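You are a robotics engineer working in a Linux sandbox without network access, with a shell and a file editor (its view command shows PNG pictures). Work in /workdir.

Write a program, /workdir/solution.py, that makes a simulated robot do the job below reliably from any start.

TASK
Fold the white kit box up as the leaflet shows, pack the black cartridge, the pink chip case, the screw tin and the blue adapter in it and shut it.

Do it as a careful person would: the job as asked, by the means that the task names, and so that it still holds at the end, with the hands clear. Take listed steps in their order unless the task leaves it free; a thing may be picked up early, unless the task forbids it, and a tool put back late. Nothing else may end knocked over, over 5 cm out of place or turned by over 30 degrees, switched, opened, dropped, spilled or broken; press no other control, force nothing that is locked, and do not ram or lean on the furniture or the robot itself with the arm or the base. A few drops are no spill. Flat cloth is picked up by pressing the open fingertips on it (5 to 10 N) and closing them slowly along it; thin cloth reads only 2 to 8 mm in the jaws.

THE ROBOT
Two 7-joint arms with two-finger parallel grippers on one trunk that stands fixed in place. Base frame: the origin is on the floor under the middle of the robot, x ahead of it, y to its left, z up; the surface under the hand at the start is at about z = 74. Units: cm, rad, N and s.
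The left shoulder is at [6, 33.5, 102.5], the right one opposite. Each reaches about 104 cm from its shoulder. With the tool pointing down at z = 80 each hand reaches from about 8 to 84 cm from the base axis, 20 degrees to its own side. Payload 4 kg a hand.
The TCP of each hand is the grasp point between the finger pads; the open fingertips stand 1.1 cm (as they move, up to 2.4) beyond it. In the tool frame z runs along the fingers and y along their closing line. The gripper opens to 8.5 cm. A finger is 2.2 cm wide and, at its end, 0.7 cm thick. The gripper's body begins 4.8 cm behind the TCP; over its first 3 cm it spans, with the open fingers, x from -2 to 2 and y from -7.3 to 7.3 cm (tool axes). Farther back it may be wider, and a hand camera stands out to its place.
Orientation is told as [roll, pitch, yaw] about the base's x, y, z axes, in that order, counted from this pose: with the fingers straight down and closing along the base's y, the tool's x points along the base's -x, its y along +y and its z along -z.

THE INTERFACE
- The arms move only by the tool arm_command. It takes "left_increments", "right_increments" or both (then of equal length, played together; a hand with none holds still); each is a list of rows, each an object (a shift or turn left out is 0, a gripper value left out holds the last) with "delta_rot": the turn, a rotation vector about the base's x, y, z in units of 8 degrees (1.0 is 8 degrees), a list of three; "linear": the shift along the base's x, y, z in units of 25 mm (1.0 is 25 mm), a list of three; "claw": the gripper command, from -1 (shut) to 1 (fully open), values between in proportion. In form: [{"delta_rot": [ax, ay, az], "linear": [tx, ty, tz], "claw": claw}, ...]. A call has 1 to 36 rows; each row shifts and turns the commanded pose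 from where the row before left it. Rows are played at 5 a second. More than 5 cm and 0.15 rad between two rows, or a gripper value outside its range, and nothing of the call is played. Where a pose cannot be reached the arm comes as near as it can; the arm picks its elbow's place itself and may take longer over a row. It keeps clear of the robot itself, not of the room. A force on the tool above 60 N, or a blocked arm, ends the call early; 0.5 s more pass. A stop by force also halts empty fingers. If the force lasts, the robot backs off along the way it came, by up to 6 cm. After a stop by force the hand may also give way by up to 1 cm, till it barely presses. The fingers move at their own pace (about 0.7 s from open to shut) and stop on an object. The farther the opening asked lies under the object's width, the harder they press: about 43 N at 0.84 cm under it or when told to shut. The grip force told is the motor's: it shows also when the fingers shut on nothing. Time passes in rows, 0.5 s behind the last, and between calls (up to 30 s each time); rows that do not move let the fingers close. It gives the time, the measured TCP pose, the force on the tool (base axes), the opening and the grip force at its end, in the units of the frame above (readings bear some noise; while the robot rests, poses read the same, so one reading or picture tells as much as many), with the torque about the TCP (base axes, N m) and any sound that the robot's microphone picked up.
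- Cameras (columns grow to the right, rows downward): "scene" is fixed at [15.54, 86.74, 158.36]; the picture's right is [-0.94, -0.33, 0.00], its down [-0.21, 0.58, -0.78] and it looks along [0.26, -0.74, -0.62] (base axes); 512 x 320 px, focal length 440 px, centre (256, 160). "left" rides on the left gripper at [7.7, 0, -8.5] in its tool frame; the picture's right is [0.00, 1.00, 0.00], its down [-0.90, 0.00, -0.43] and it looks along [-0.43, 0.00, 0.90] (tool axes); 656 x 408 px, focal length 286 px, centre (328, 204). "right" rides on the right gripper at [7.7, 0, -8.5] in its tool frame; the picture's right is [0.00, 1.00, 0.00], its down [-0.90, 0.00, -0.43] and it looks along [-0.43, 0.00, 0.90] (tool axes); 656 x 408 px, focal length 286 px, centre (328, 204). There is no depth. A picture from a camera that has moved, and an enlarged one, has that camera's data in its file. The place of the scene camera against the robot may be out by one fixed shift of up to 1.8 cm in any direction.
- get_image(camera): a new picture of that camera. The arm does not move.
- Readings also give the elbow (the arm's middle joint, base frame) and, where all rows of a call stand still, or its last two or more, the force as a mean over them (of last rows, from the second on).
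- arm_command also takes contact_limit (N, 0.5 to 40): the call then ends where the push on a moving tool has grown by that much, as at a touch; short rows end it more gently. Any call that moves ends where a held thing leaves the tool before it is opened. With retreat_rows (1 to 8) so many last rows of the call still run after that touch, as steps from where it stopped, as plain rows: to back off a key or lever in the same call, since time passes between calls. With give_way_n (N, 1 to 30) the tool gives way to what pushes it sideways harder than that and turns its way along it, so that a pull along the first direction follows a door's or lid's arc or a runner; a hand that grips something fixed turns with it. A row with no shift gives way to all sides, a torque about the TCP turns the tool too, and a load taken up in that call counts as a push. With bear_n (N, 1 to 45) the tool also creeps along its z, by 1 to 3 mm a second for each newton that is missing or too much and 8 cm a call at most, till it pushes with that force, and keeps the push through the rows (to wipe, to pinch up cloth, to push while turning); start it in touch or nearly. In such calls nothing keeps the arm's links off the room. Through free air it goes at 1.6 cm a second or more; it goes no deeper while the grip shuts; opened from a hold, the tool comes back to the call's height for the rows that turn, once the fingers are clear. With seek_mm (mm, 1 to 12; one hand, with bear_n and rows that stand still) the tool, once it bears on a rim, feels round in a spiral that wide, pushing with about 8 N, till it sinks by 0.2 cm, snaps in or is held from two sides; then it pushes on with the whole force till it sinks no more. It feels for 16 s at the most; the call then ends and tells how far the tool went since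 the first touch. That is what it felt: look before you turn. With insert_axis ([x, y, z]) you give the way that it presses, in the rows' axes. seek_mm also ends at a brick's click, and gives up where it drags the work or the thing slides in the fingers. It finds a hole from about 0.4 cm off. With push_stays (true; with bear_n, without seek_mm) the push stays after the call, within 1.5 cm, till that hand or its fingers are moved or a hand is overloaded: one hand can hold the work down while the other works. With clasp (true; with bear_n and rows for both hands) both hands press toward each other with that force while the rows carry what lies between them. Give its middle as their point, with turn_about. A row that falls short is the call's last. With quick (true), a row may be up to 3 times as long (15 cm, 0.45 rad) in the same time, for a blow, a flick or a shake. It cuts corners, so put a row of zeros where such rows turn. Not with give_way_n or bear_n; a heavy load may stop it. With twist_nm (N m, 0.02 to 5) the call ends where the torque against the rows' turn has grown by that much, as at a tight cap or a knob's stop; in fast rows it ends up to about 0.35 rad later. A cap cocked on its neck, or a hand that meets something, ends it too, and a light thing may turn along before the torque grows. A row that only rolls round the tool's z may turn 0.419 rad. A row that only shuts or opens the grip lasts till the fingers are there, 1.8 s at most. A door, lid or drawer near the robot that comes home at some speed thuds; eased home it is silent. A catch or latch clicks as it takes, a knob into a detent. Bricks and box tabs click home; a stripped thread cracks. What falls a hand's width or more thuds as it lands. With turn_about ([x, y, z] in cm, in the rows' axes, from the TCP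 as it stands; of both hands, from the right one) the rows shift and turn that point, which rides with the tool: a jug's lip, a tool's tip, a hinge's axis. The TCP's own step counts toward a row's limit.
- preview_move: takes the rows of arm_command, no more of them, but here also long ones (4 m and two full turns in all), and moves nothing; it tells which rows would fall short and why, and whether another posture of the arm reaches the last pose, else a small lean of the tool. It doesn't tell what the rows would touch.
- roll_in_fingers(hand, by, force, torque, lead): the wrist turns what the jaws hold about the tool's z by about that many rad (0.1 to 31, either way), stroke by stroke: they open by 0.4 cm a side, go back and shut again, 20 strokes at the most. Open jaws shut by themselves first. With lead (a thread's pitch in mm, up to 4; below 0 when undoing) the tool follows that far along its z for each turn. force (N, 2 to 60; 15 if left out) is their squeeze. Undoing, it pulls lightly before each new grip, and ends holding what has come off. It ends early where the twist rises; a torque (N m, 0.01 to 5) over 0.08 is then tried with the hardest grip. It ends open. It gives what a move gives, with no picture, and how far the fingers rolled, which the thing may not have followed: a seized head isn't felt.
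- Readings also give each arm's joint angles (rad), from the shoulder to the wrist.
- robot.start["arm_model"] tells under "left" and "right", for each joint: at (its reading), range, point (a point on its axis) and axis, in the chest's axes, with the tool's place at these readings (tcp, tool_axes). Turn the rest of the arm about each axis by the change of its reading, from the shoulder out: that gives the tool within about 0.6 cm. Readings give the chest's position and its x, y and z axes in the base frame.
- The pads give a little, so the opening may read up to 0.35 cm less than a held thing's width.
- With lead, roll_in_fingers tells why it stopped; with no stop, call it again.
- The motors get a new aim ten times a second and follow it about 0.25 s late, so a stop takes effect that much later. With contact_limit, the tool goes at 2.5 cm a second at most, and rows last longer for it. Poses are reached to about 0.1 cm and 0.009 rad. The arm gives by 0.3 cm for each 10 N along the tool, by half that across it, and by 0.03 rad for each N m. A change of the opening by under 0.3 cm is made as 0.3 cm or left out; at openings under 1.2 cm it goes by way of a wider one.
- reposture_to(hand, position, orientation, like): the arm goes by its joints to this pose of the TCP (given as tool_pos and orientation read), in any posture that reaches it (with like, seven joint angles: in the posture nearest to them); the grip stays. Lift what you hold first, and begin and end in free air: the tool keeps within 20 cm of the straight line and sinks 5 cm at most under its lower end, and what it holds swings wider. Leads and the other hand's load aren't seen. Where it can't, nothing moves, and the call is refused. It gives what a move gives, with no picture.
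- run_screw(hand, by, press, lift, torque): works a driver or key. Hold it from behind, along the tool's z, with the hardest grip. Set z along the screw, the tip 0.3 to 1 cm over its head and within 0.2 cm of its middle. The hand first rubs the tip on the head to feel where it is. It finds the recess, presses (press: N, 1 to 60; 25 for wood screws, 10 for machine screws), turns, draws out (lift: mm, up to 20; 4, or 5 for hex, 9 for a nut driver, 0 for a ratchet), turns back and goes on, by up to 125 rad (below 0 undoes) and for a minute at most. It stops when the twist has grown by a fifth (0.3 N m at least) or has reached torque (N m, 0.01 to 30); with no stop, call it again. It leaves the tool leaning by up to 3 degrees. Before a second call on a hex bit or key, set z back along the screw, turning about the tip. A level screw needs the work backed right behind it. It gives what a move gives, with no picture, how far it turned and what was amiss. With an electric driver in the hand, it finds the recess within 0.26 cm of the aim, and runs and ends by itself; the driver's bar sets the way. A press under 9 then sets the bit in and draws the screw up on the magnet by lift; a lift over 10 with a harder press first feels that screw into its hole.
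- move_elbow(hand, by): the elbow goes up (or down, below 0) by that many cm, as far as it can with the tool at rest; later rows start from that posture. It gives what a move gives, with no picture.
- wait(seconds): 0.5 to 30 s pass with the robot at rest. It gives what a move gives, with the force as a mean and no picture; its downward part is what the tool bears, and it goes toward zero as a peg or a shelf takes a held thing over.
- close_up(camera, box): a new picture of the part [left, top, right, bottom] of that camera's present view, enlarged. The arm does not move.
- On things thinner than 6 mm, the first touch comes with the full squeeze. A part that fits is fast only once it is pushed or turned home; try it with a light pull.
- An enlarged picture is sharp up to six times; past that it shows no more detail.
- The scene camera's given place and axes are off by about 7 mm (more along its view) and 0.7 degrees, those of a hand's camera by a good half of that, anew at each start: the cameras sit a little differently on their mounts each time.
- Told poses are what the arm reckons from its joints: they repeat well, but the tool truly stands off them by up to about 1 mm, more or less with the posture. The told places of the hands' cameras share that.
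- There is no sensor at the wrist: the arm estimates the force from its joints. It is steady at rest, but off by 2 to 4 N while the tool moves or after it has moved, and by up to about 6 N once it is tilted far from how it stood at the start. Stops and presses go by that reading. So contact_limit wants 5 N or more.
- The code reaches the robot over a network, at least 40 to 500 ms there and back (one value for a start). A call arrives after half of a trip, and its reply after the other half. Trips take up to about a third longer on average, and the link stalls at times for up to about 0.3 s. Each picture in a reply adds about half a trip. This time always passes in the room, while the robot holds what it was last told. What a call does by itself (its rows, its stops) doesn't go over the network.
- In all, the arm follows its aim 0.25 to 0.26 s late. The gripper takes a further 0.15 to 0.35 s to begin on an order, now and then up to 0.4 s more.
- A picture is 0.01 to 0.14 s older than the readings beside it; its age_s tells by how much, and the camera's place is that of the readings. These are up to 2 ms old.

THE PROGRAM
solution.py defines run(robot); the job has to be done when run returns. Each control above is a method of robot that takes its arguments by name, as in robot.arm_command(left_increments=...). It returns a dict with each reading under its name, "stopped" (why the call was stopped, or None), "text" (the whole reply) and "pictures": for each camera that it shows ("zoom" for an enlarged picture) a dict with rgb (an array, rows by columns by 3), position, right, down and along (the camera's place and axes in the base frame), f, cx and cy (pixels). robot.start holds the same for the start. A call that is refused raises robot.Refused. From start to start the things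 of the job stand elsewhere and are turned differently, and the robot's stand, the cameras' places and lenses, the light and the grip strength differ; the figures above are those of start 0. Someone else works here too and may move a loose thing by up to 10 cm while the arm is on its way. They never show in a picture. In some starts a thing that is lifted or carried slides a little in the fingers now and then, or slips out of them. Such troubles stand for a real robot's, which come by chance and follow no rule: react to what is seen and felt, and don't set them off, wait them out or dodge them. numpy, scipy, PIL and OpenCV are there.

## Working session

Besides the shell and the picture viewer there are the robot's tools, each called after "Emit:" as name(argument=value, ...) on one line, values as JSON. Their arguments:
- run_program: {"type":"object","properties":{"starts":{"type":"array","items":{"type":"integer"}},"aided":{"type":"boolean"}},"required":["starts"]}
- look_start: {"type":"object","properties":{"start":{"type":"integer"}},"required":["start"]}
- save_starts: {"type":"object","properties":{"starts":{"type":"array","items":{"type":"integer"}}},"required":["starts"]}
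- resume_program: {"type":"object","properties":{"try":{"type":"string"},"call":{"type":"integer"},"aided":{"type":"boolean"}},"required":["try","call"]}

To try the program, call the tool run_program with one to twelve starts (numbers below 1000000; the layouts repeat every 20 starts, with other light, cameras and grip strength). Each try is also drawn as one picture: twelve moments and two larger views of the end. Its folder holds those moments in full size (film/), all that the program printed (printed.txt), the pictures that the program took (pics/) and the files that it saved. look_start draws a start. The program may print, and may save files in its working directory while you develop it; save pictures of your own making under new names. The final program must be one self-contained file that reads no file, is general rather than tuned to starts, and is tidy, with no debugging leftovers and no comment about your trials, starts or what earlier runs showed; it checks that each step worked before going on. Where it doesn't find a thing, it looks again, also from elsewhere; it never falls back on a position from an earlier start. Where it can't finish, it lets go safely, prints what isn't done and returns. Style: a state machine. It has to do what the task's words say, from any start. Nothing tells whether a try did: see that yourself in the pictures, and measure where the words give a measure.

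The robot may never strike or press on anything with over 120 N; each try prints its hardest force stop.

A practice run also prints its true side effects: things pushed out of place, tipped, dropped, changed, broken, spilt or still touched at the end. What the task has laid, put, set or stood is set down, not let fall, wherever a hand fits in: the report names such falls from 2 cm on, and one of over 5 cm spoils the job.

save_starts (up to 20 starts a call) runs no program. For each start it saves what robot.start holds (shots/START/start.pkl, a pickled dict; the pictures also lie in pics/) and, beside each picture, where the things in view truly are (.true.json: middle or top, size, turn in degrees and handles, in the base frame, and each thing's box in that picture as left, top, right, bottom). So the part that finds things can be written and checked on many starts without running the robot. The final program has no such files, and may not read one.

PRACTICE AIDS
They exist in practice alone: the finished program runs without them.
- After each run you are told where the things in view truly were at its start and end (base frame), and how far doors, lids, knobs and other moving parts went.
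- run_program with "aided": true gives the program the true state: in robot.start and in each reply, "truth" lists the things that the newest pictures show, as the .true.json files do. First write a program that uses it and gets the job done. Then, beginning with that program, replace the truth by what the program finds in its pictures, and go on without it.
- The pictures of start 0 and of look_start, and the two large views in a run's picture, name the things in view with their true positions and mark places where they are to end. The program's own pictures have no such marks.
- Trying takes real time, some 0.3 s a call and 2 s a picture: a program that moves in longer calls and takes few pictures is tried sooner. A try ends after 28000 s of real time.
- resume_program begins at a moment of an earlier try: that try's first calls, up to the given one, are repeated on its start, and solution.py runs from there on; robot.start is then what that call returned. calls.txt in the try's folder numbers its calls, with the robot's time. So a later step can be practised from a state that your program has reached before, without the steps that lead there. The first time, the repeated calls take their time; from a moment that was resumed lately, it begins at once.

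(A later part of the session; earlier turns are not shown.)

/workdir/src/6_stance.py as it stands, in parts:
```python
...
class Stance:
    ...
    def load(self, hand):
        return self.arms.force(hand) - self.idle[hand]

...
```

View /workdir/runs/038_start7/film.png

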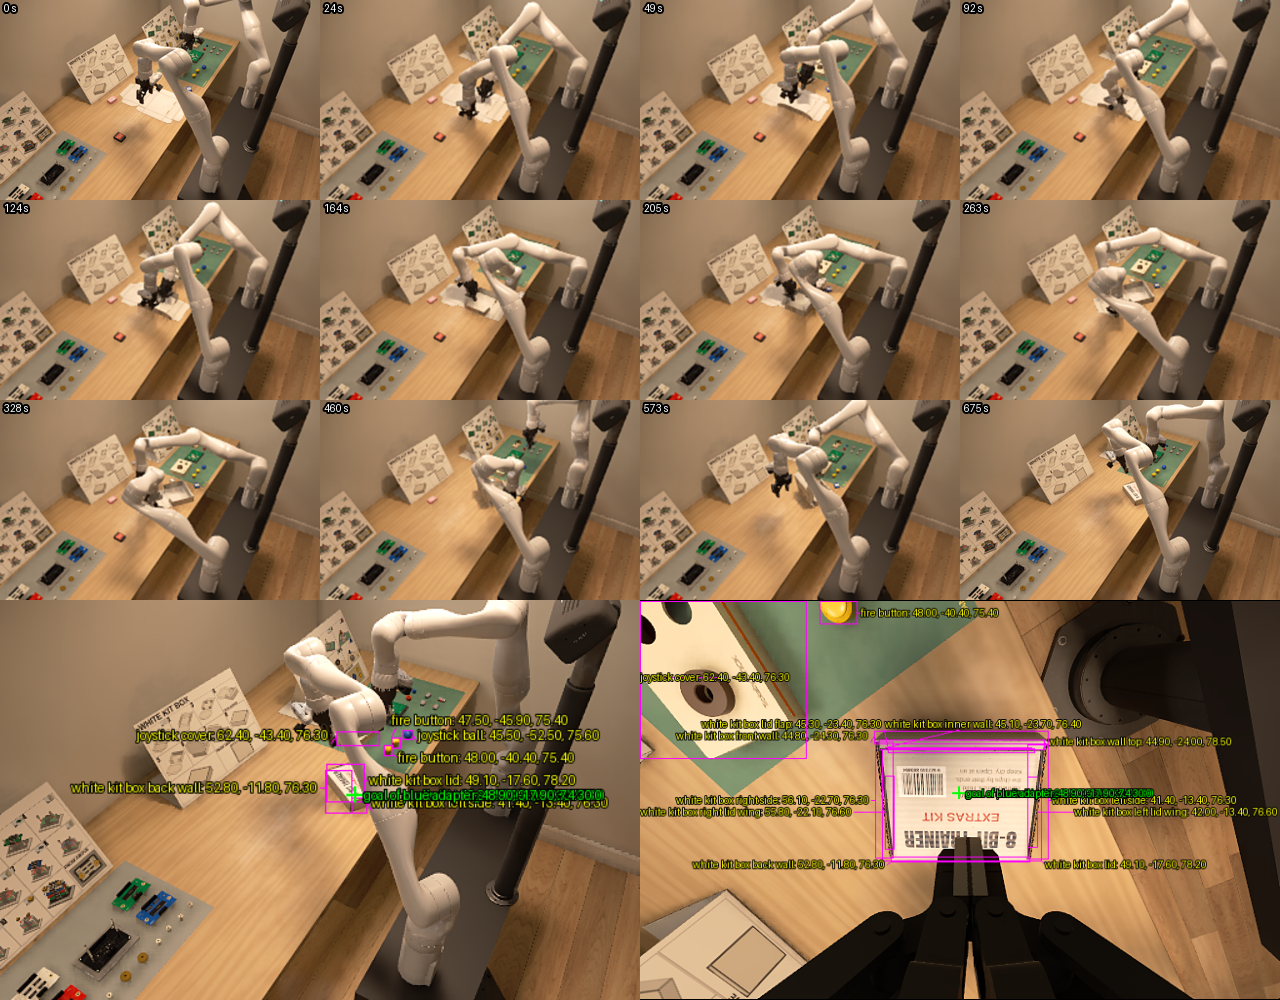

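```bash
cd /workdir && grep -B12 -A4 "^!!" runs/038_start6/log.txt | cut -c1-200 | head -24; echo; grep "^==" runs/038_start7/log.txt | tr '\n' ' '; echo; python3 - <<'E'
import pickle,numpy as np
for s in (0,6,7):
  L=pickle.load(open(f'runs/038_start{s}/log.pkl','rb')); last={}
  for e in L:
    for t in e.get('truth') or []:
        if 'white' in t['name'] or 'centre' not in t: continue
        k=(t['name'],round(t['centre'][1]/6) if 'button' in t['name'] or 'spacer' in t['name'] else 0); q=np.r_[t['centre'][:2],t.get('yaw',0)/10]
        if k in last and np.abs(q-last[k]).max()>0.4 and not(e['state'] in('pack a part','move a part aside') and t['name'] in('black cartridge','pink chip case','screw tin','blue adapter')): print(s,e['call'],e['state'],k,last[k],q)
        last[k]=q
E
grep -A20 "== shut" runs/038_start0/log.txt | cut -c1-170
```

```text
#241 L[-2.5 -14.4 1.63|-0 0 1|w3.81 34N]  pink(56.8 7.7 2.0 y151)
#242 L[-2.5 -14.5 1.64|-1 3 3|w3.81 34N]  pink(57.0 7.8 2.0 y108)
#244 L[3.4 -3.5 5.81|-1 1 2|w3.81 34N]  pink(44.7 10.2 6.1 y108)
#246 L[3.4 -3.5 0.97|0 1 6|w3.81 34N]  pink(44.7 10.2 1.3 y108)
#247 L[3.4 -3.5 0.66|1 1 2|w4.69 0N] 
#248 L[3.5 -3.5 3.56|-1 3 1|w4.69 0N] 
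#249 L[3.4 -3.4 22.07|-0 2 2|w4.69 0N|j7 22] 
== pack a part screw tin #250 t=487
#251 L[28.0 -11.0 22.09|1 2 4|w4.69 0N|j7 60] R[-34.4 -16.9 21.98|2 1 -1|w6.6 0N|j7 -82] 
#252 R[-34.3 -16.9 7.03|1 2 0|w6.6 0N] 
#254 R[-34.3 -16.9 3.81|1 2 1|w6.6 0N]  screw(72.9 -18.9 1.0 y64)
#255 R[-34.4 -17.4 1.87|2 -0 2|w6.64 0N]    ! ["stopped in row 7 (right hand): the force on the tool changed by as much as was asked; the commanded pose now lies on the row's line, as far along as the
!!  the fingers came down on something beside the screw tin
== recover screw tin #255 t=496
#256 R[-34.5 -17.4 21.94|1 1 -0|w6.6 0N|j7 -83] 
== pack a part screw tin #258 t=498
#259 L[28.0 -11.0 22.08|1 2 3|w4.69 0N|j7 60] R[-32.6 -21.9 21.95|-0 2 0|w6.6 0N|j7 -96] 

== survey None #0 t=0 == fold a side left #11 t=14 == fold a side right #28 t=49 == fold ears right #45 t=84 == fold ears left #61 t=114 == roll the front wall None #77 t=146 == move a part aside blue adapter #109 t=211 == slide the box [ 48.4 -16.6  50. ] #122 t=232 == fold a wing left #132 t=251 == fold a wing right #149 t=288 == fold a wing right #166 t=321 == fold the flap None #183 t=352 == raise the lid None #201 t=391 == pack a part black cartridge #220 t=436 == move a part aside pink chip case #239 t=473 == slide the box [ 48.7 -17.6  58. ] #252 t=497 == pack a part pink chip case #264 t=526 == pack a part screw tin #282 t=559 == pack a part blue adapter #300 t=598 == shut the lid None #317 t=628 
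6 236 pack a part ('nylon spacer', 8) [56.1 46.7 -9. ] [55.7 51.  -9. ]
6 237 pack a part ('nylon spacer', 8) [55.7 51.  -9. ] [56.1 46.7 -9. ]
6 237 pack a part ('nylon spacer', 8) [56.1 46.7 -9. ] [55.7 51.  -9. ]
6 238 pack a part ('nylon spacer', 8) [55.7 51.  -9. ] [56.1 46.7 -9. ]
6 238 pack a part ('nylon spacer', 8) [56.1 46.7 -9. ] [55.7 51.  -9. ]
6 239 pack a part ('nylon spacer', 8) [55.7 51.  -9. ] [56.1 46.7 -9. ]
6 239 pack a part ('nylon spacer', 8) [56.1 46.7 -9. ] [55.7 51.  -9. ]
6 240 pack a part ('nylon spacer', 8) [55.7 51.  -9. ] [56.1 46.7 -9. ]
6 257 recover ('nylon spacer', 8) [56.1 46.7 -9. ] [55.7 51.  -9. ]
6 258 recover ('nylon spacer', 8) [55.7 51.  -9. ] [56.1 46.7 -9. ]
6 258 recover ('nylon spacer', 8) [56.1 46.7 -9. ] [55.7 51.  -9. ]
6 259 pack a part ('nylon spacer', 8) [55.7 51.  -9. ] [56.1 46.7 -9. ]
6 259 pack a part ('nylon spacer', 8) [56.1 46.7 -9. ] [55.7 51.  -9. ]
6 260 pack a part ('nylon spacer', 8) [55.7 51.  -9. ] [56.1 46.7 -9. ]
6 260 pack a part ('nylon spacer', 8) [56.1 46.7 -9. ] [55.7 51.  -9. ]
6 261 pack a part ('nylon spacer', 8) [55.7 51.  -9. ] [56.1 46.7 -9. ]
6 261 pack a part ('nylon spacer', 8) [56.1 46.7 -9. ] [55.7 51.  -9. ]
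6 262 pack a part ('nylon spacer', 8) [55.7 51.  -9. ] [56.1 46.7 -9. ]
6 262 pack a part ('nylon spacer', 8) [56.1 46.7 -9. ] [55.7 51.  -9. ]
6 263 pack a part ('nylon spacer', 8) [55.7 51.  -9. ] [56.1 46.7 -9. ]
6 263 pack a part ('nylon spacer', 8) [56.1 46.7 -9. ] [55.7 51.  -9. ]
6 264 pack a part ('nylon spacer', 8) [55.7 51.  -9. ] [56.1 46.7 -9. ]
6 264 pack a part ('nylon spacer', 8) [56.1 46.7 -9. ] [55.7 51.  -9. ]
6 265 pack a part ('nylon spacer', 8) [55.7 51.  -9. ] [56.1 46.7 -9. ]
6 265 pack a part ('nylon spacer', 8) [56.1 46.7 -9. ] [55.7 51.  -9. ]
6 276 pack a part ('nylon spacer', 8) [55.7 51.  -9. ] [56.1 46.7 -9. ]
6 276 pack a part ('nylon spacer', 8) [56.1 46.7 -9. ] [55.7 51.  -9. ]
6 277 pack a part ('nylon spacer', 8) [55.7 51.  -9. ] [56.1 46.7 -9. ]
6 277 pack a part ('nylon spacer', 8) [56.1 46.7 -9. ] [55.7 51.  -9. ]
6 278 pack a part ('nylon spacer', 8) [55.7 51.  -9. ] [56.1 46.7 -9. ]
6 278 pack a part ('nylon spacer', 8) [56.1 46.7 -9. ] [55.7 51.  -9. ]
6 279 pack a part ('nylon spacer', 8) [55.7 51.  -9. ] [56.1 46.7 -9. ]
6 279 pack a part ('nylon spacer', 8) [56.1 46.7 -9. ] [55.7 51.  -9. ]
6 280 pack a part ('nylon spacer', 8) [55.7 51.  -9. ] [56.1 46.7 -9. ]
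6 280 pack a part ('nylon spacer', 8) [56.1 46.7 -9. ] [55.7 51.  -9. ]
6 281 pack a part ('nylon spacer', 8) [55.7 51.  -9. ] [56.1 46.7 -9. ]
6 281 pack a part ('nylon spacer', 8) [56.1 46.7 -9. ] [55.7 51.  -9. ]
6 282 pack a part ('nylon spacer', 8) [55.7 51.  -9. ] [56.1 46.7 -9. ]
6 282 pack a part ('nylon spacer', 8) [56.1 46.7 -9. ] [55.7 51.  -9. ]
7 225 pack a part ('nylon spacer', 8) [66.1 46.7 -9. ] [65.7 51.  -9. ]
7 226 pack a part ('nylon spacer', 8) [65.7 51.  -9. ] [66.1 46.7 -9. ]
7 226 pack a part ('nylon spacer', 8) [66.1 46.7 -9. ] [65.7 51.  -9. ]
7 227 pack a part ('nylon spacer', 8) [65.7 51.  -9. ] [66.1 46.7 -9. ]
7 227 pack a part ('nylon spacer', 8) [66.1 46.7 -9. ] [65.7 51.  -9. ]
7 228 pack a part ('nylon spacer', 8) [65.7 51.  -9. ] [66.1 46.7 -9. ]
7 228 pack a part ('nylon spacer', 8) [66.1 46.7 -9. ] [65.7 51.  -9. ]
7 229 pack a part ('nylon spacer', 8) [65.7 51.  -9. ] [66.1 46.7 -9. ]
7 260 slide the box ('black cartridge', 0) [ 44.9 -16.9  13.3] [ 44.9 -17.9  14.8]
7 308 pack a part ('joystick cover', 0) [ 59.5 -43.   -8.8] [ 62.4 -43.4 -10.1]
7 308 pack a part ('fire button', -7) [ 47.5 -39.5  -9. ] [ 48.  -40.4 -10.5]
7 328 shut the lid ('black cartridge', 0) [ 45.  -17.9  14.8] [ 44.9 -18.3  14.7]
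7 328 shut the lid ('pink chip case', 0) [ 53.6 -16.5  -3.2] [ 53.5 -17.   -3.3]
7 328 shut the lid ('screw tin', 0) [ 48.2 -12.9   5.8] [ 48.1 -13.3   5.7]
== shut the lid None #275 t=648
#276 L[-9.0 0.1 22.02|1 -0 0|j7 102] R[18.1 0.1 22.15|-1 1 1|j7 -54] 
#279 L[-7.8 -0.1 9.60|-0 0 2] R[15.4 0.0 8.00|-1 -0 1] 
#280 L[-7.9 -0.0 5.56|1 0 2] R[15.5 -0.0 3.93|-2 0 2] 
#281 L[-7.6 -0.1 4.35|-8 4 22] 
#283 R[11.5 -0.1 3.61|-0 3 2]  B=47
#284 R[7.4 -0.0 4.77|3 -0 2]  bl=90 br=90 B=91 L=53
#285 R[7.3 -0.0 4.59|6 -3 19]  L=61
#286 L[-11.2 -0.1 11.91|-0 1 1|j7 87] 
#287 L[-7.5 -0.0 9.99|-1 -1 1] 
#288 L[-7.2 -0.1 8.27|-5 0 3]  L=67 fp=83
#289 L[-7.1 -0.1 7.09|-5 2 3]  B=88 L=73 fp=96
#290 L[-7.5 -0.1 4.76|-4 -0 2]  L=83
#291 L[-8.6 -0.0 8.86|0 -1 0]  B=90
#292 L[-4.6 0.0 4.30|0 -0 2]  L=91 fp=89
#293 R[9.1 -0.1 11.76|0 -2 0|j7 -56] 
#294 L[-7.0 -0.1 12.05|0 1 0|j7 104] 
#295 R[9.1 -0.1 11.99|1 -2 0|j7 -56] 
#298 L[-6.8 -0.0 22.14|-1 -0 -1|j7 111] R[9.3 -0.4 22.04|-2 1 2|j7 -55] 
```

```bash
cd /workdir && sed -n '/== fold a wing right #149/,/== fold a wing right #166/p' runs/038_start7/log.txt | cut -c1-150 | tail -11; sed -n '/== pack a part blue/,/== shut/p' runs/038_start7/log.txt | cut -c1-170 | sed -n 6,9p
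```

```text
#154 L[20.0 1.3 1.47|1 0 2] R[20.0 -13.8 1.07|0 -1 0] 
#155 L[20.0 1.4 0.67|1 6 20] R[20.0 -13.9 -0.01|-1 1 3] 
#157 L[20.0 1.1 0.67|0 13 28] R[20.0 -12.9 0.29|1 -7 0]  wr=2
#158 L[20.0 0.8 0.67|-0 14 28] R[19.9 -12.9 0.33|2 -12 0] 
#159 L[20.0 0.7 0.67|0 11 26] R[20.0 -10.9 2.29|0 -1 0]  wr=0
#160 L[20.0 0.7 0.69|0 -1 22] R[20.0 -14.0 0.02|0 -0 2] 
#161 L[20.0 0.7 0.69|1 3 23] R[20.0 -9.2 2.77|0 -2 0] 
#162 L[20.0 0.7 0.69|1 -2 22] R[20.1 -6.9 0.73|-0 -0 0] 
#163 L[20.0 0.7 0.69|1 -2 22] R[20.0 -12.3 8.04|1 -1 -1] 
#164 L[20.1 1.4 12.11|1 -1 1|j7 147] R[20.1 -12.3 12.06|1 1 -1|j7 -64] 
== fold a wing right #166 t=321
#306 R[-15.5 -1.3 0.63|-0 0 0|w3.41 29N] 
#308 R[-2.5 -14.4 1.61|-1 -0 -0|w3.41 29N]  blue(59.7 -27.3 1.8 y-47)
#309 R[-2.5 -14.4 1.63|0 -0 -1|w3.41 28N]  blue(59.7 -27.3 1.9 y-122)
#311 R[-2.9 -3.5 5.86|-1 -0 0|w3.41 28N]  blue(50.2 -21.8 6.1 y-122)
```

```bash
cd /workdir && ls && ls src runs | head -100 && wc -l src/* && cat build
```

```text
__pycache__
build
e.py
e_tuck.py
lsim.py
maps.py
mk
mont.py
pics
prim.py
rect.py
runs
shots
solution.py
src
start0
v
xlib.py
runs:
002_start0
003_start0
004_start2
005_start2
006_start2
007_start2
008_start2
009_start2
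010_start2
011_start2
012_start2
013_start2
014_start2
015_start2
016_start2
017_start2
018_start2
019_start2
020_start2
021_start2
022_start2
023_start2
024_start2
025_start2
026_start2
027_start2
028_start2
029_start2
030_start2
031_start2
032_start2
033_start2
034_start2
035_start2
036_start2
037_start2
038_start0
038_start6
038_start7

src:
1_base.py
2_arms.py
3_box.py
5_plan.py
6_stance.py
7_job.py
dev.py
stub.py
   65 src/1_base.py
  190 src/2_arms.py
  131 src/3_box.py
  211 src/5_plan.py
  210 src/6_stance.py
  303 src/7_job.py
   62 src/dev.py
   30 src/stub.py
 1202 total
#!/bin/bash
# ./build final | stub | dev  [extra file]
cd /workdir
case $1 in
 final) cat src/[1-7]_*.py > solution.py;;
 stub) (cat src/[1-35-7]_*.py; echo "VERBOSE=${V:-0}; STOP=None"; cat src/stub.py src/dev.py $2) > solution.py;;
 dev) (cat src/[1-7]_*.py; echo "VERBOSE=${V:-0}; STOP=None"; cat src/dev.py $2) > solution.py;;
esac
python3 -m py_compile solution.py && python3 -c "import solution"
```

```bash
cd /workdir && cat src/1_base.py src/2_arms.py src/3_box.py
```

```text
"""Fold the flat kit box, pack its four parts and shut it.

Lengths are in cm, angles in degrees, heights above the table. The box frame has its origin
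in the middle of the box's floor, u toward the lid and v to the left of that.

A hand's pose is (x, y, z, azimuth, lean, gap): where its fingertips are, the direction in which
its camera stands out, how far its body leans that way, and how far the fingers are open.
"""
from itertools import product

import cv2
import numpy as np
from scipy.spatial.transform import Rotation

TABLE = 74.0
HANDS = ('left', 'right')
SIDE = {'left': 1, 'right': -1}
OTHER = {'left': 'right', 'right': 'left'}


class Trouble(Exception):
    """A step did not go as it should."""


def sin(degrees):
    return np.sin(np.radians(degrees))


def cos(degrees):
    return np.cos(np.radians(degrees))


def heading(degrees):
    return np.stack([cos(degrees), sin(degrees)], -1)


def bearing(vector):
    return np.degrees(np.arctan2(vector[..., 1], vector[..., 0]))


def wrap(degrees, period=360):
    return (degrees + period / 2) % period - period / 2


def length(vector):
    return np.linalg.norm(vector, axis=-1)


def placed(pose, points):
    """Points of the frame (x, y, turn) in the base frame; any further coordinate stays."""
    pose, points = np.asarray(pose, float), np.asarray(points, float)
    c, s = cos(pose[..., 2]), sin(pose[..., 2])
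    u, v = points[..., 0], points[..., 1]
    x, y = pose[..., 0] + c * u - s * v, pose[..., 1] + s * u + c * v
    rest = [np.broadcast_to(points[..., k], x.shape) for k in range(2, points.shape[-1])]
    return np.stack([x, y] + rest, -1)


def local(pose, points):
    """Base-frame points (x, y) in the frame (x, y, turn)."""
    pose = np.asarray(pose, float)
    offset = np.asarray(points, float)[..., :2] - pose[..., :2]
    return placed(pose * [0, 0, -1], offset)


# ------------------------------------------------------------------------------------ the arms

FINGER = 1.1            # half the width of a finger
FULL_GAP = 8.5
TIP_TO_WRIST = 33.35
UPPER_ARM, FOREARM = 42.1, 31.4
SHOULDER = {hand: np.array([6.0, 33.5 * SIDE[hand], 102.5 - TABLE]) for hand in HANDS}
TOOL_DOWN = np.diag([-1.0, 1.0, -1.0])


def tool_axes(azimuth, lean):
    c, s, cl, sl = cos(azimuth), sin(azimuth), cos(lean), sin(lean)
    return np.array([[cl * c, s, -sl * c], [cl * s, -c, -sl * s], [-sl, 0.0, -cl]])


def tip_beyond_tcp(gap):
    return np.sqrt(5.75 ** 2 - (gap / 2 - 0.56) ** 2) - 3.32


def tool_up(pose):
    azimuth, lean = pose[..., 3], pose[..., 4]
    return np.stack([sin(lean) * cos(azimuth), sin(lean) * sin(azimuth), cos(lean)], -1)


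def wrist_of(pose):
    return pose[..., :3] + TIP_TO_WRIST * tool_up(pose)


def elbow_of(hand, pose):
    """Where the elbow settles for a pose: above the line to the wrist and a little outward."""
    span = wrist_of(pose) - SHOULDER[hand]
    distance = length(span)[..., None]
    along = span / distance
    foot = np.minimum((distance ** 2 + UPPER_ARM ** 2 - FOREARM ** 2) / (2 * distance), UPPER_ARM)
    out = np.array([0.0, 0.3 * SIDE[hand], 1.0])
    out = out - (along @ out)[..., None] * along
    return SHOULDER[hand] + foot * along + np.sqrt(UPPER_ARM ** 2 - foot ** 2) * out / length(out)[..., None]


def strain(hand, pose):
    """0 for a pose that the arm takes with ease; it grows as the arm nears its limits."""
    wrist = wrist_of(pose)
    distance = length(wrist - SHOULDER[hand])
    forearm = elbow_of(hand, pose) - wrist
    bend = np.degrees(np.arccos(np.clip(np.sum(forearm * tool_up(pose), -1) / length(forearm), -1, 1)))
    excess = [distance - 69.5, 27.5 - distance, (bend - 106) / 3, 15 - length(wrist[..., :2])]
    return np.maximum(excess, 0).sum(0)


def roll_room(hand, pose):
    """How far the hand is from the end of its roll, where its camera points at the elbow."""
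    return np.abs(wrap(pose[..., 3] - bearing(elbow_of(hand, pose) - wrist_of(pose))))


def altered(pose, **values):
    pose = np.array(pose, float)
    for key, value in values.items():
        pose[('x', 'y', 'z', 'azimuth', 'lean', 'gap').index(key)] = value
    return pose


class Arms:
    """Moves the fingertips along straight lines and keeps track of what has been commanded."""

    def __init__(self, robot):
        self.robot = robot
        self.reading = robot.start
        self.pose, self.sent = {}, {}
        self.clicks = 0
        for hand in HANDS:
            self.adopt_reading(hand, min(self.gap(hand), FULL_GAP))

    def gap(self, hand):
        return float(self.reading[hand + '_grip_width'])

    def force(self, hand):
        return np.array(self.reading[hand + '_force'], float)

    def tcp(self, hand):
        axes = Rotation.from_euler('xyz', self.reading[hand + '_orientation']).as_matrix() @ TOOL_DOWN
        return np.array(self.reading[hand + '_tool_pos']) - [0, 0, TABLE], axes

    def tip(self, hand):
        point, axes = self.tcp(hand)
        return point + axes[:, 2] * tip_beyond_tcp(self.gap(hand))

    def adopt_reading(self, hand, gap):
        point, axes = self.sent[hand] = self.tcp(hand)
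        azimuth = np.degrees(np.arctan2(axes[0, 1], -axes[1, 1]))
        lean = np.degrees(np.arcsin(-axes[2, 0]))
        self.pose[hand] = np.r_[point + axes[:, 2] * tip_beyond_tcp(gap), azimuth, lean, gap]

    def row_to(self, hand, pose):
        axes = tool_axes(pose[3], pose[4])
        point = pose[:3] - axes[:, 2] * tip_beyond_tcp(pose[5])
        last_point, last_axes = self.sent[hand]
        self.pose[hand], self.sent[hand] = pose, (point, axes)
        turn = np.degrees(Rotation.from_matrix(axes @ last_axes.T).as_rotvec())
        return {'linear': ((point - last_point) / 2.5).tolist(), 'delta_rot': (turn / 8).tolist(),
                'claw': float(np.clip(2 * pose[5] / FULL_GAP - 1, -1, 1))}

    def move(self, paths, step=3.0, dwell=0.0, touch=None, turn=8.0, exact=True):
        """Lead each hand through its list of poses, by `step` cm and `turn` degrees a row.

        The lists are played together. With `touch` (N) the move ends at a contact and returns True.
        Unless it has to be `exact`, a hand may fall short of a pose.
        """
        last = {hand: self.pose[hand] for hand in paths}
        track = []
        for index in range(max(len(path) for path in paths.values())):
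            change = {}
            for hand, path in paths.items():
                change[hand] = np.array(path[min(index, len(path) - 1)], float) - last[hand]
                change[hand][3] = wrap(change[hand][3])
            count = max(max(length(c[:3]) / step, length(c[3:5]) / turn, 1) for c in change.values())
            count = int(np.ceil(count - 1e-6))
            track += [{hand: last[hand] + change[hand] * k / count for hand in paths} for k in range(1, count + 1)]
            last = track[-1]
        track += [last] * int(round(5 * dwell))
        options = {'contact_limit': touch} if touch else {}
        for first in range(0, len(track), 36):
            rows = {hand + '_increments': [self.row_to(hand, poses[hand]) for poses in track[first:first + 36]]
                    for hand in paths}
            if self.play(rows, options, exact):
                return True
        return False

    def play(self, rows, options, exact):
        hands = [hand for hand in HANDS if hand + '_increments' in rows]
        try:
            self.reading = self.robot.arm_command(**rows, **options)
        except self.robot.Refused as refusal:
            for hand in hands:
                self.adopt_reading(hand, self.pose[hand][5])
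            raise Trouble(f'a move was refused ({refusal})')
        text, stopped = self.reading['text'], self.reading['stopped']
        self.clicks += sum(line.count('click') for line in text.splitlines() if line.startswith('heard'))
        short = [hand for hand in hands if f'{hand} hand out of reach' in text]
        for hand in hands if stopped else short:
            self.adopt_reading(hand, self.pose[hand][5])
        if short and exact:
            raise Trouble(f'the {short[0]} hand could not reach its pose')
        if stopped and not options:
            raise Trouble(f'a move was stopped ({stopped})')
        return bool(stopped)

    def set_gap(self, hand, gap):
        self.move({hand: [altered(self.pose[hand], gap=gap)]}, dwell=0.8)

    def lift(self, height, hands=HANDS):
        low = [hand for hand in hands if self.pose[hand][2] < height - 0.1]
        if low:
            self.move({hand: [altered(self.pose[hand], z=height)] for hand in low}, step=3.0, exact=False)

    def roll_to(self, hand, goal):
        """The turn that brings the hand to a pose without passing the end of its last joint."""
        elbow = np.array(self.reading[hand + '_elbow']) - [0, 0, TABLE]
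        now = self.pose[hand]
        swing = wrap(bearing(elbow_of(hand, goal) - wrist_of(goal)) - bearing(elbow - wrist_of(now)))
        joint = np.degrees(self.reading[hand + '_joint angles'][6])
        turn = wrap(goal[3] - now[3])
        ahead = joint - SIDE[hand] * (turn - swing)
        return turn - SIDE[hand] * (wrap(ahead - 12) + 12 - ahead)

    def travel(self, goals, height, middle):
        """Bring the hands over to new poses at a safe height, turning them on their own sides.

        `middle` is the y that divides these sides. A hand without a goal waits on its side.
        """
        self.lift(height)
        paths = {}
        for hand in HANDS:
            now, side = self.pose[hand], SIDE[hand]
            goal = np.array(goals.get(hand, now), float)
            aside = side * middle + 22 if hand in goals else max(side * middle, side * goals[OTHER[hand]][1]) + 30
            turn = self.roll_to(hand, goal)
            start, end = (np.array([np.clip(pose[0], 36, 56), side * max(aside, side * pose[1]), max(pose[2], height),
                                    now[3] + share * turn, 0, goal[5]]) for pose, share in ((now, 0), (goal, 1)))
            if hand in goals and abs(turn) < 20 and length(goal[:2] - now[:2]) < 8:
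                paths[hand] = [goal]
            else:
                paths[hand] = [start + (end - start) * share for share in (0, 1 / 3, 2 / 3, 1)]
                paths[hand] += [goal] * (hand in goals)
        self.move(paths, step=4.4, dwell=0.2, exact=False)
        for hand in HANDS:
            if length(self.tcp(hand)[0] - self.sent[hand][0]) > 0.15:
                self.adopt_reading(hand, self.pose[hand][5])
        if any(length(self.pose[hand][:3] - goals[hand][:3]) > 1 for hand in goals):
            self.move({hand: [goals[hand]] for hand in goals}, dwell=0.2)

# ------------------------------------------------------------------------------------- the box

CARD = 0.3              # thickness of the card
WALL = 4.3              # from a wall's foot crease to its top crease
FLOOR_U, FLOOR_V = 7.41, 8.65
SIDE_HEIGHT = 4.35
EAR_U = 7.06
WALL_TOP, INNER_WALL = 0.69, 4.15
LID, LID_V = 13.81, 8.22
WING, FLAP = 3.5, 3.44
FLAP_U = FLOOR_U + WALL + LID
FRONT_RIM = (-7.06, 4.6)    # u and height of the finished front wall's top


def mirrored(outline):
    return [(u, -v) for u, v in outline[::-1]]


def symmetric(outline):
    return outline + mirrored(outline)


def make_panels():
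    """name: (parent, point on its crease, crease axis, outline), all as they lie in the flat blank."""
    panels = {
        'floor': (None, (0, 0), (0, 1), symmetric([(7.41, 8.65), (-7.41, 8.65)])),
        'front wall': ('floor', (-7.41, 0), (0, 1), symmetric([(-7.41, 8.9), (-11.71, 8.9)])),
        'wall top': ('front wall', (-11.71, 0), (0, 1), symmetric([(-11.71, 8.45), (-12.4, 8.45)])),
        'inner wall': ('wall top', (-12.4, 0), (0, 1), symmetric([(-12.4, 8.45), (-16.55, 8.2)])),
        'back wall': ('floor', (7.41, 0), (0, -1), symmetric([(11.71, 8.72), (7.41, 8.72)])),
        'lid': ('back wall', (11.71, 0), (0, -1), symmetric([(25.52, 8.25), (11.71, 8.25)])),
        'lid flap': ('lid', (25.52, 0), (0, -1), symmetric([(28.95, 6.6), (25.52, 7.8)]))}
    for side in HANDS:
        sign = SIDE[side]
        flip = list if sign > 0 else mirrored
        panels[side + ' side'] = ('floor', (0, sign * FLOOR_V), (sign, 0),
                                  flip([(-7.06, 8.65), (7.06, 8.65), (7.06, 13.0), (-7.06, 13.0)]))
        panels[side + ' front ear'] = (side + ' side', (-EAR_U, 0), (0, 1), flip(
            [(-7.06, 9.0), (-7.06, 12.85), (-10.7, 12.85), (-12.7, 11.85), (-12.7, 9.0)]))
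        panels[side + ' back ear'] = (side + ' side', (EAR_U, 0), (0, -1), flip(
            [(7.06, 9.0), (12.15, 9.0), (12.15, 11.85), (10.15, 12.85), (7.06, 12.85)]))
        panels[side + ' lid wing'] = ('lid', (0, sign * LID_V), (sign, 0), flip(
            [(12.35, 8.22), (24.95, 8.22), (23.55, 11.72), (16.3, 11.72), (14.0, 10.5), (13.1, 9.75), (12.5, 8.95)]))
    return panels


PANELS = make_panels()


LOCKED = {'left side': 90, 'right side': 90, 'left front ear': 90, 'right front ear': 90,
          'front wall': 89, 'wall top': 88, 'inner wall': 91}
SHUT = {'back wall': 90, 'lid': 91, 'lid flap': 88, 'left back ear': 90, 'right back ear': 90}


def panel_frames(angle):
    """name: (rotation, shift) that take a panel from its place in the blank to its place in the box."""
    frames = {}
    for name, (parent, point, axis, _) in PANELS.items():
        outer, shift = frames[parent] if parent else (np.eye(3), np.array([0, 0, CARD / 2]))
        cross = np.array([[0, 0, axis[1]], [0, 0, -axis[0]], [-axis[1], axis[0], 0]])
        turn = np.eye(3) + sin(angle[name]) * cross + (1 - cos(angle[name])) * cross @ cross
        point = np.array([*point, 0.0])
        frames[name] = outer @ turn, shift + outer @ (point - turn @ point)
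    return frames


def along_path(corners, spacing):
    """Points on the straight lines through these corners, at most `spacing` apart."""
    corners = np.asarray(corners, float)
    legs = [np.linspace(a, b, int(length((b - a)[:3]) / spacing) + 1, endpoint=False) for a, b in zip(corners, corners[1:])]
    return np.concatenate(legs + [corners[-1:]])


class Box:
    """What is known of the box: its pose (x, y, turn) and the angle of each crease."""

    def __init__(self):
        self.pose = None
        self.angle = dict.fromkeys(PANELS, 0.0)

    def points(self):
        """Points on the edges of all panels, in the box frame."""
        return np.concatenate([along_path(PANELS[name][3] + PANELS[name][3][:1], 0.8) @ turn[:, :2].T + shift
                               for name, (turn, shift) in panel_frames(self.angle).items()])

    def top(self):
        return self.points()[:, 2].max()

    def front_locked(self):
        return self.angle['front wall'] > 80 and self.angle['wall top'] + self.angle['inner wall'] > 165

    def lid_down(self):
        return self.angle['back wall'] + self.angle['lid'] < 30

    def is_shut(self):
        return self.angle['back wall'] > 82 and self.angle['back wall'] + self.angle['lid'] > 174


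def lid_point(back, lid, reach):
    """(u, z) on the lid's outer face, `reach` from its crease, at these angles of back wall and lid."""
    crease = np.array([FLOOR_U, CARD / 2]) + WALL * heading(back)
    return crease + reach * heading(back + lid) + CARD / 2 * heading(back + lid - 90)


def flap_point(lid, flap, reach):
    """(u, z) on the flap's outer face, `reach` from its crease, while the back wall stands."""
    crease = np.array([FLOOR_U, CARD / 2 + WALL]) + LID * heading(90 + lid)
    return crease + reach * heading(90 + lid + flap) + CARD / 2 * heading(lid + flap)


def curl_point(front, curl, reach):
    """(-u, z) of a finger's lower edge that bears on the inner wall, `reach` from its crease.

    `front` is the front wall's angle, and `curl` how much further the inner wall is turned.
    """
    inner = front + curl
    crease = (np.array([FLOOR_U, CARD / 2]) + WALL * heading(front)
              + WALL_TOP * heading(front + min(90, 0.7 * curl)) + CARD / 2 * heading(inner - 90))
    point, edge = crease + reach * heading(inner), crease + INNER_WALL * heading(inner)
    return max(point[0], edge[0]), point[1]


# The parts: width (across which they are gripped), length, height, and their place (u, v) in the box.
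PARTS = {'black cartridge': ((4.6, 5.8, 1.8), (-2.5, 3.0)),
         'pink chip case': ((3.8, 5.6, 2.0), (3.4, -3.5)),
         'screw tin': ((4.4, 4.4, 2.1), (3.5, 3.1)),
         'blue adapter': ((3.4, 5.4, 1.7), (-2.8, -3.6))}
ROUND_PART = 'screw tin'
GRIP_HEIGHT = 0.5       # of the fingertips above a part's foot
```

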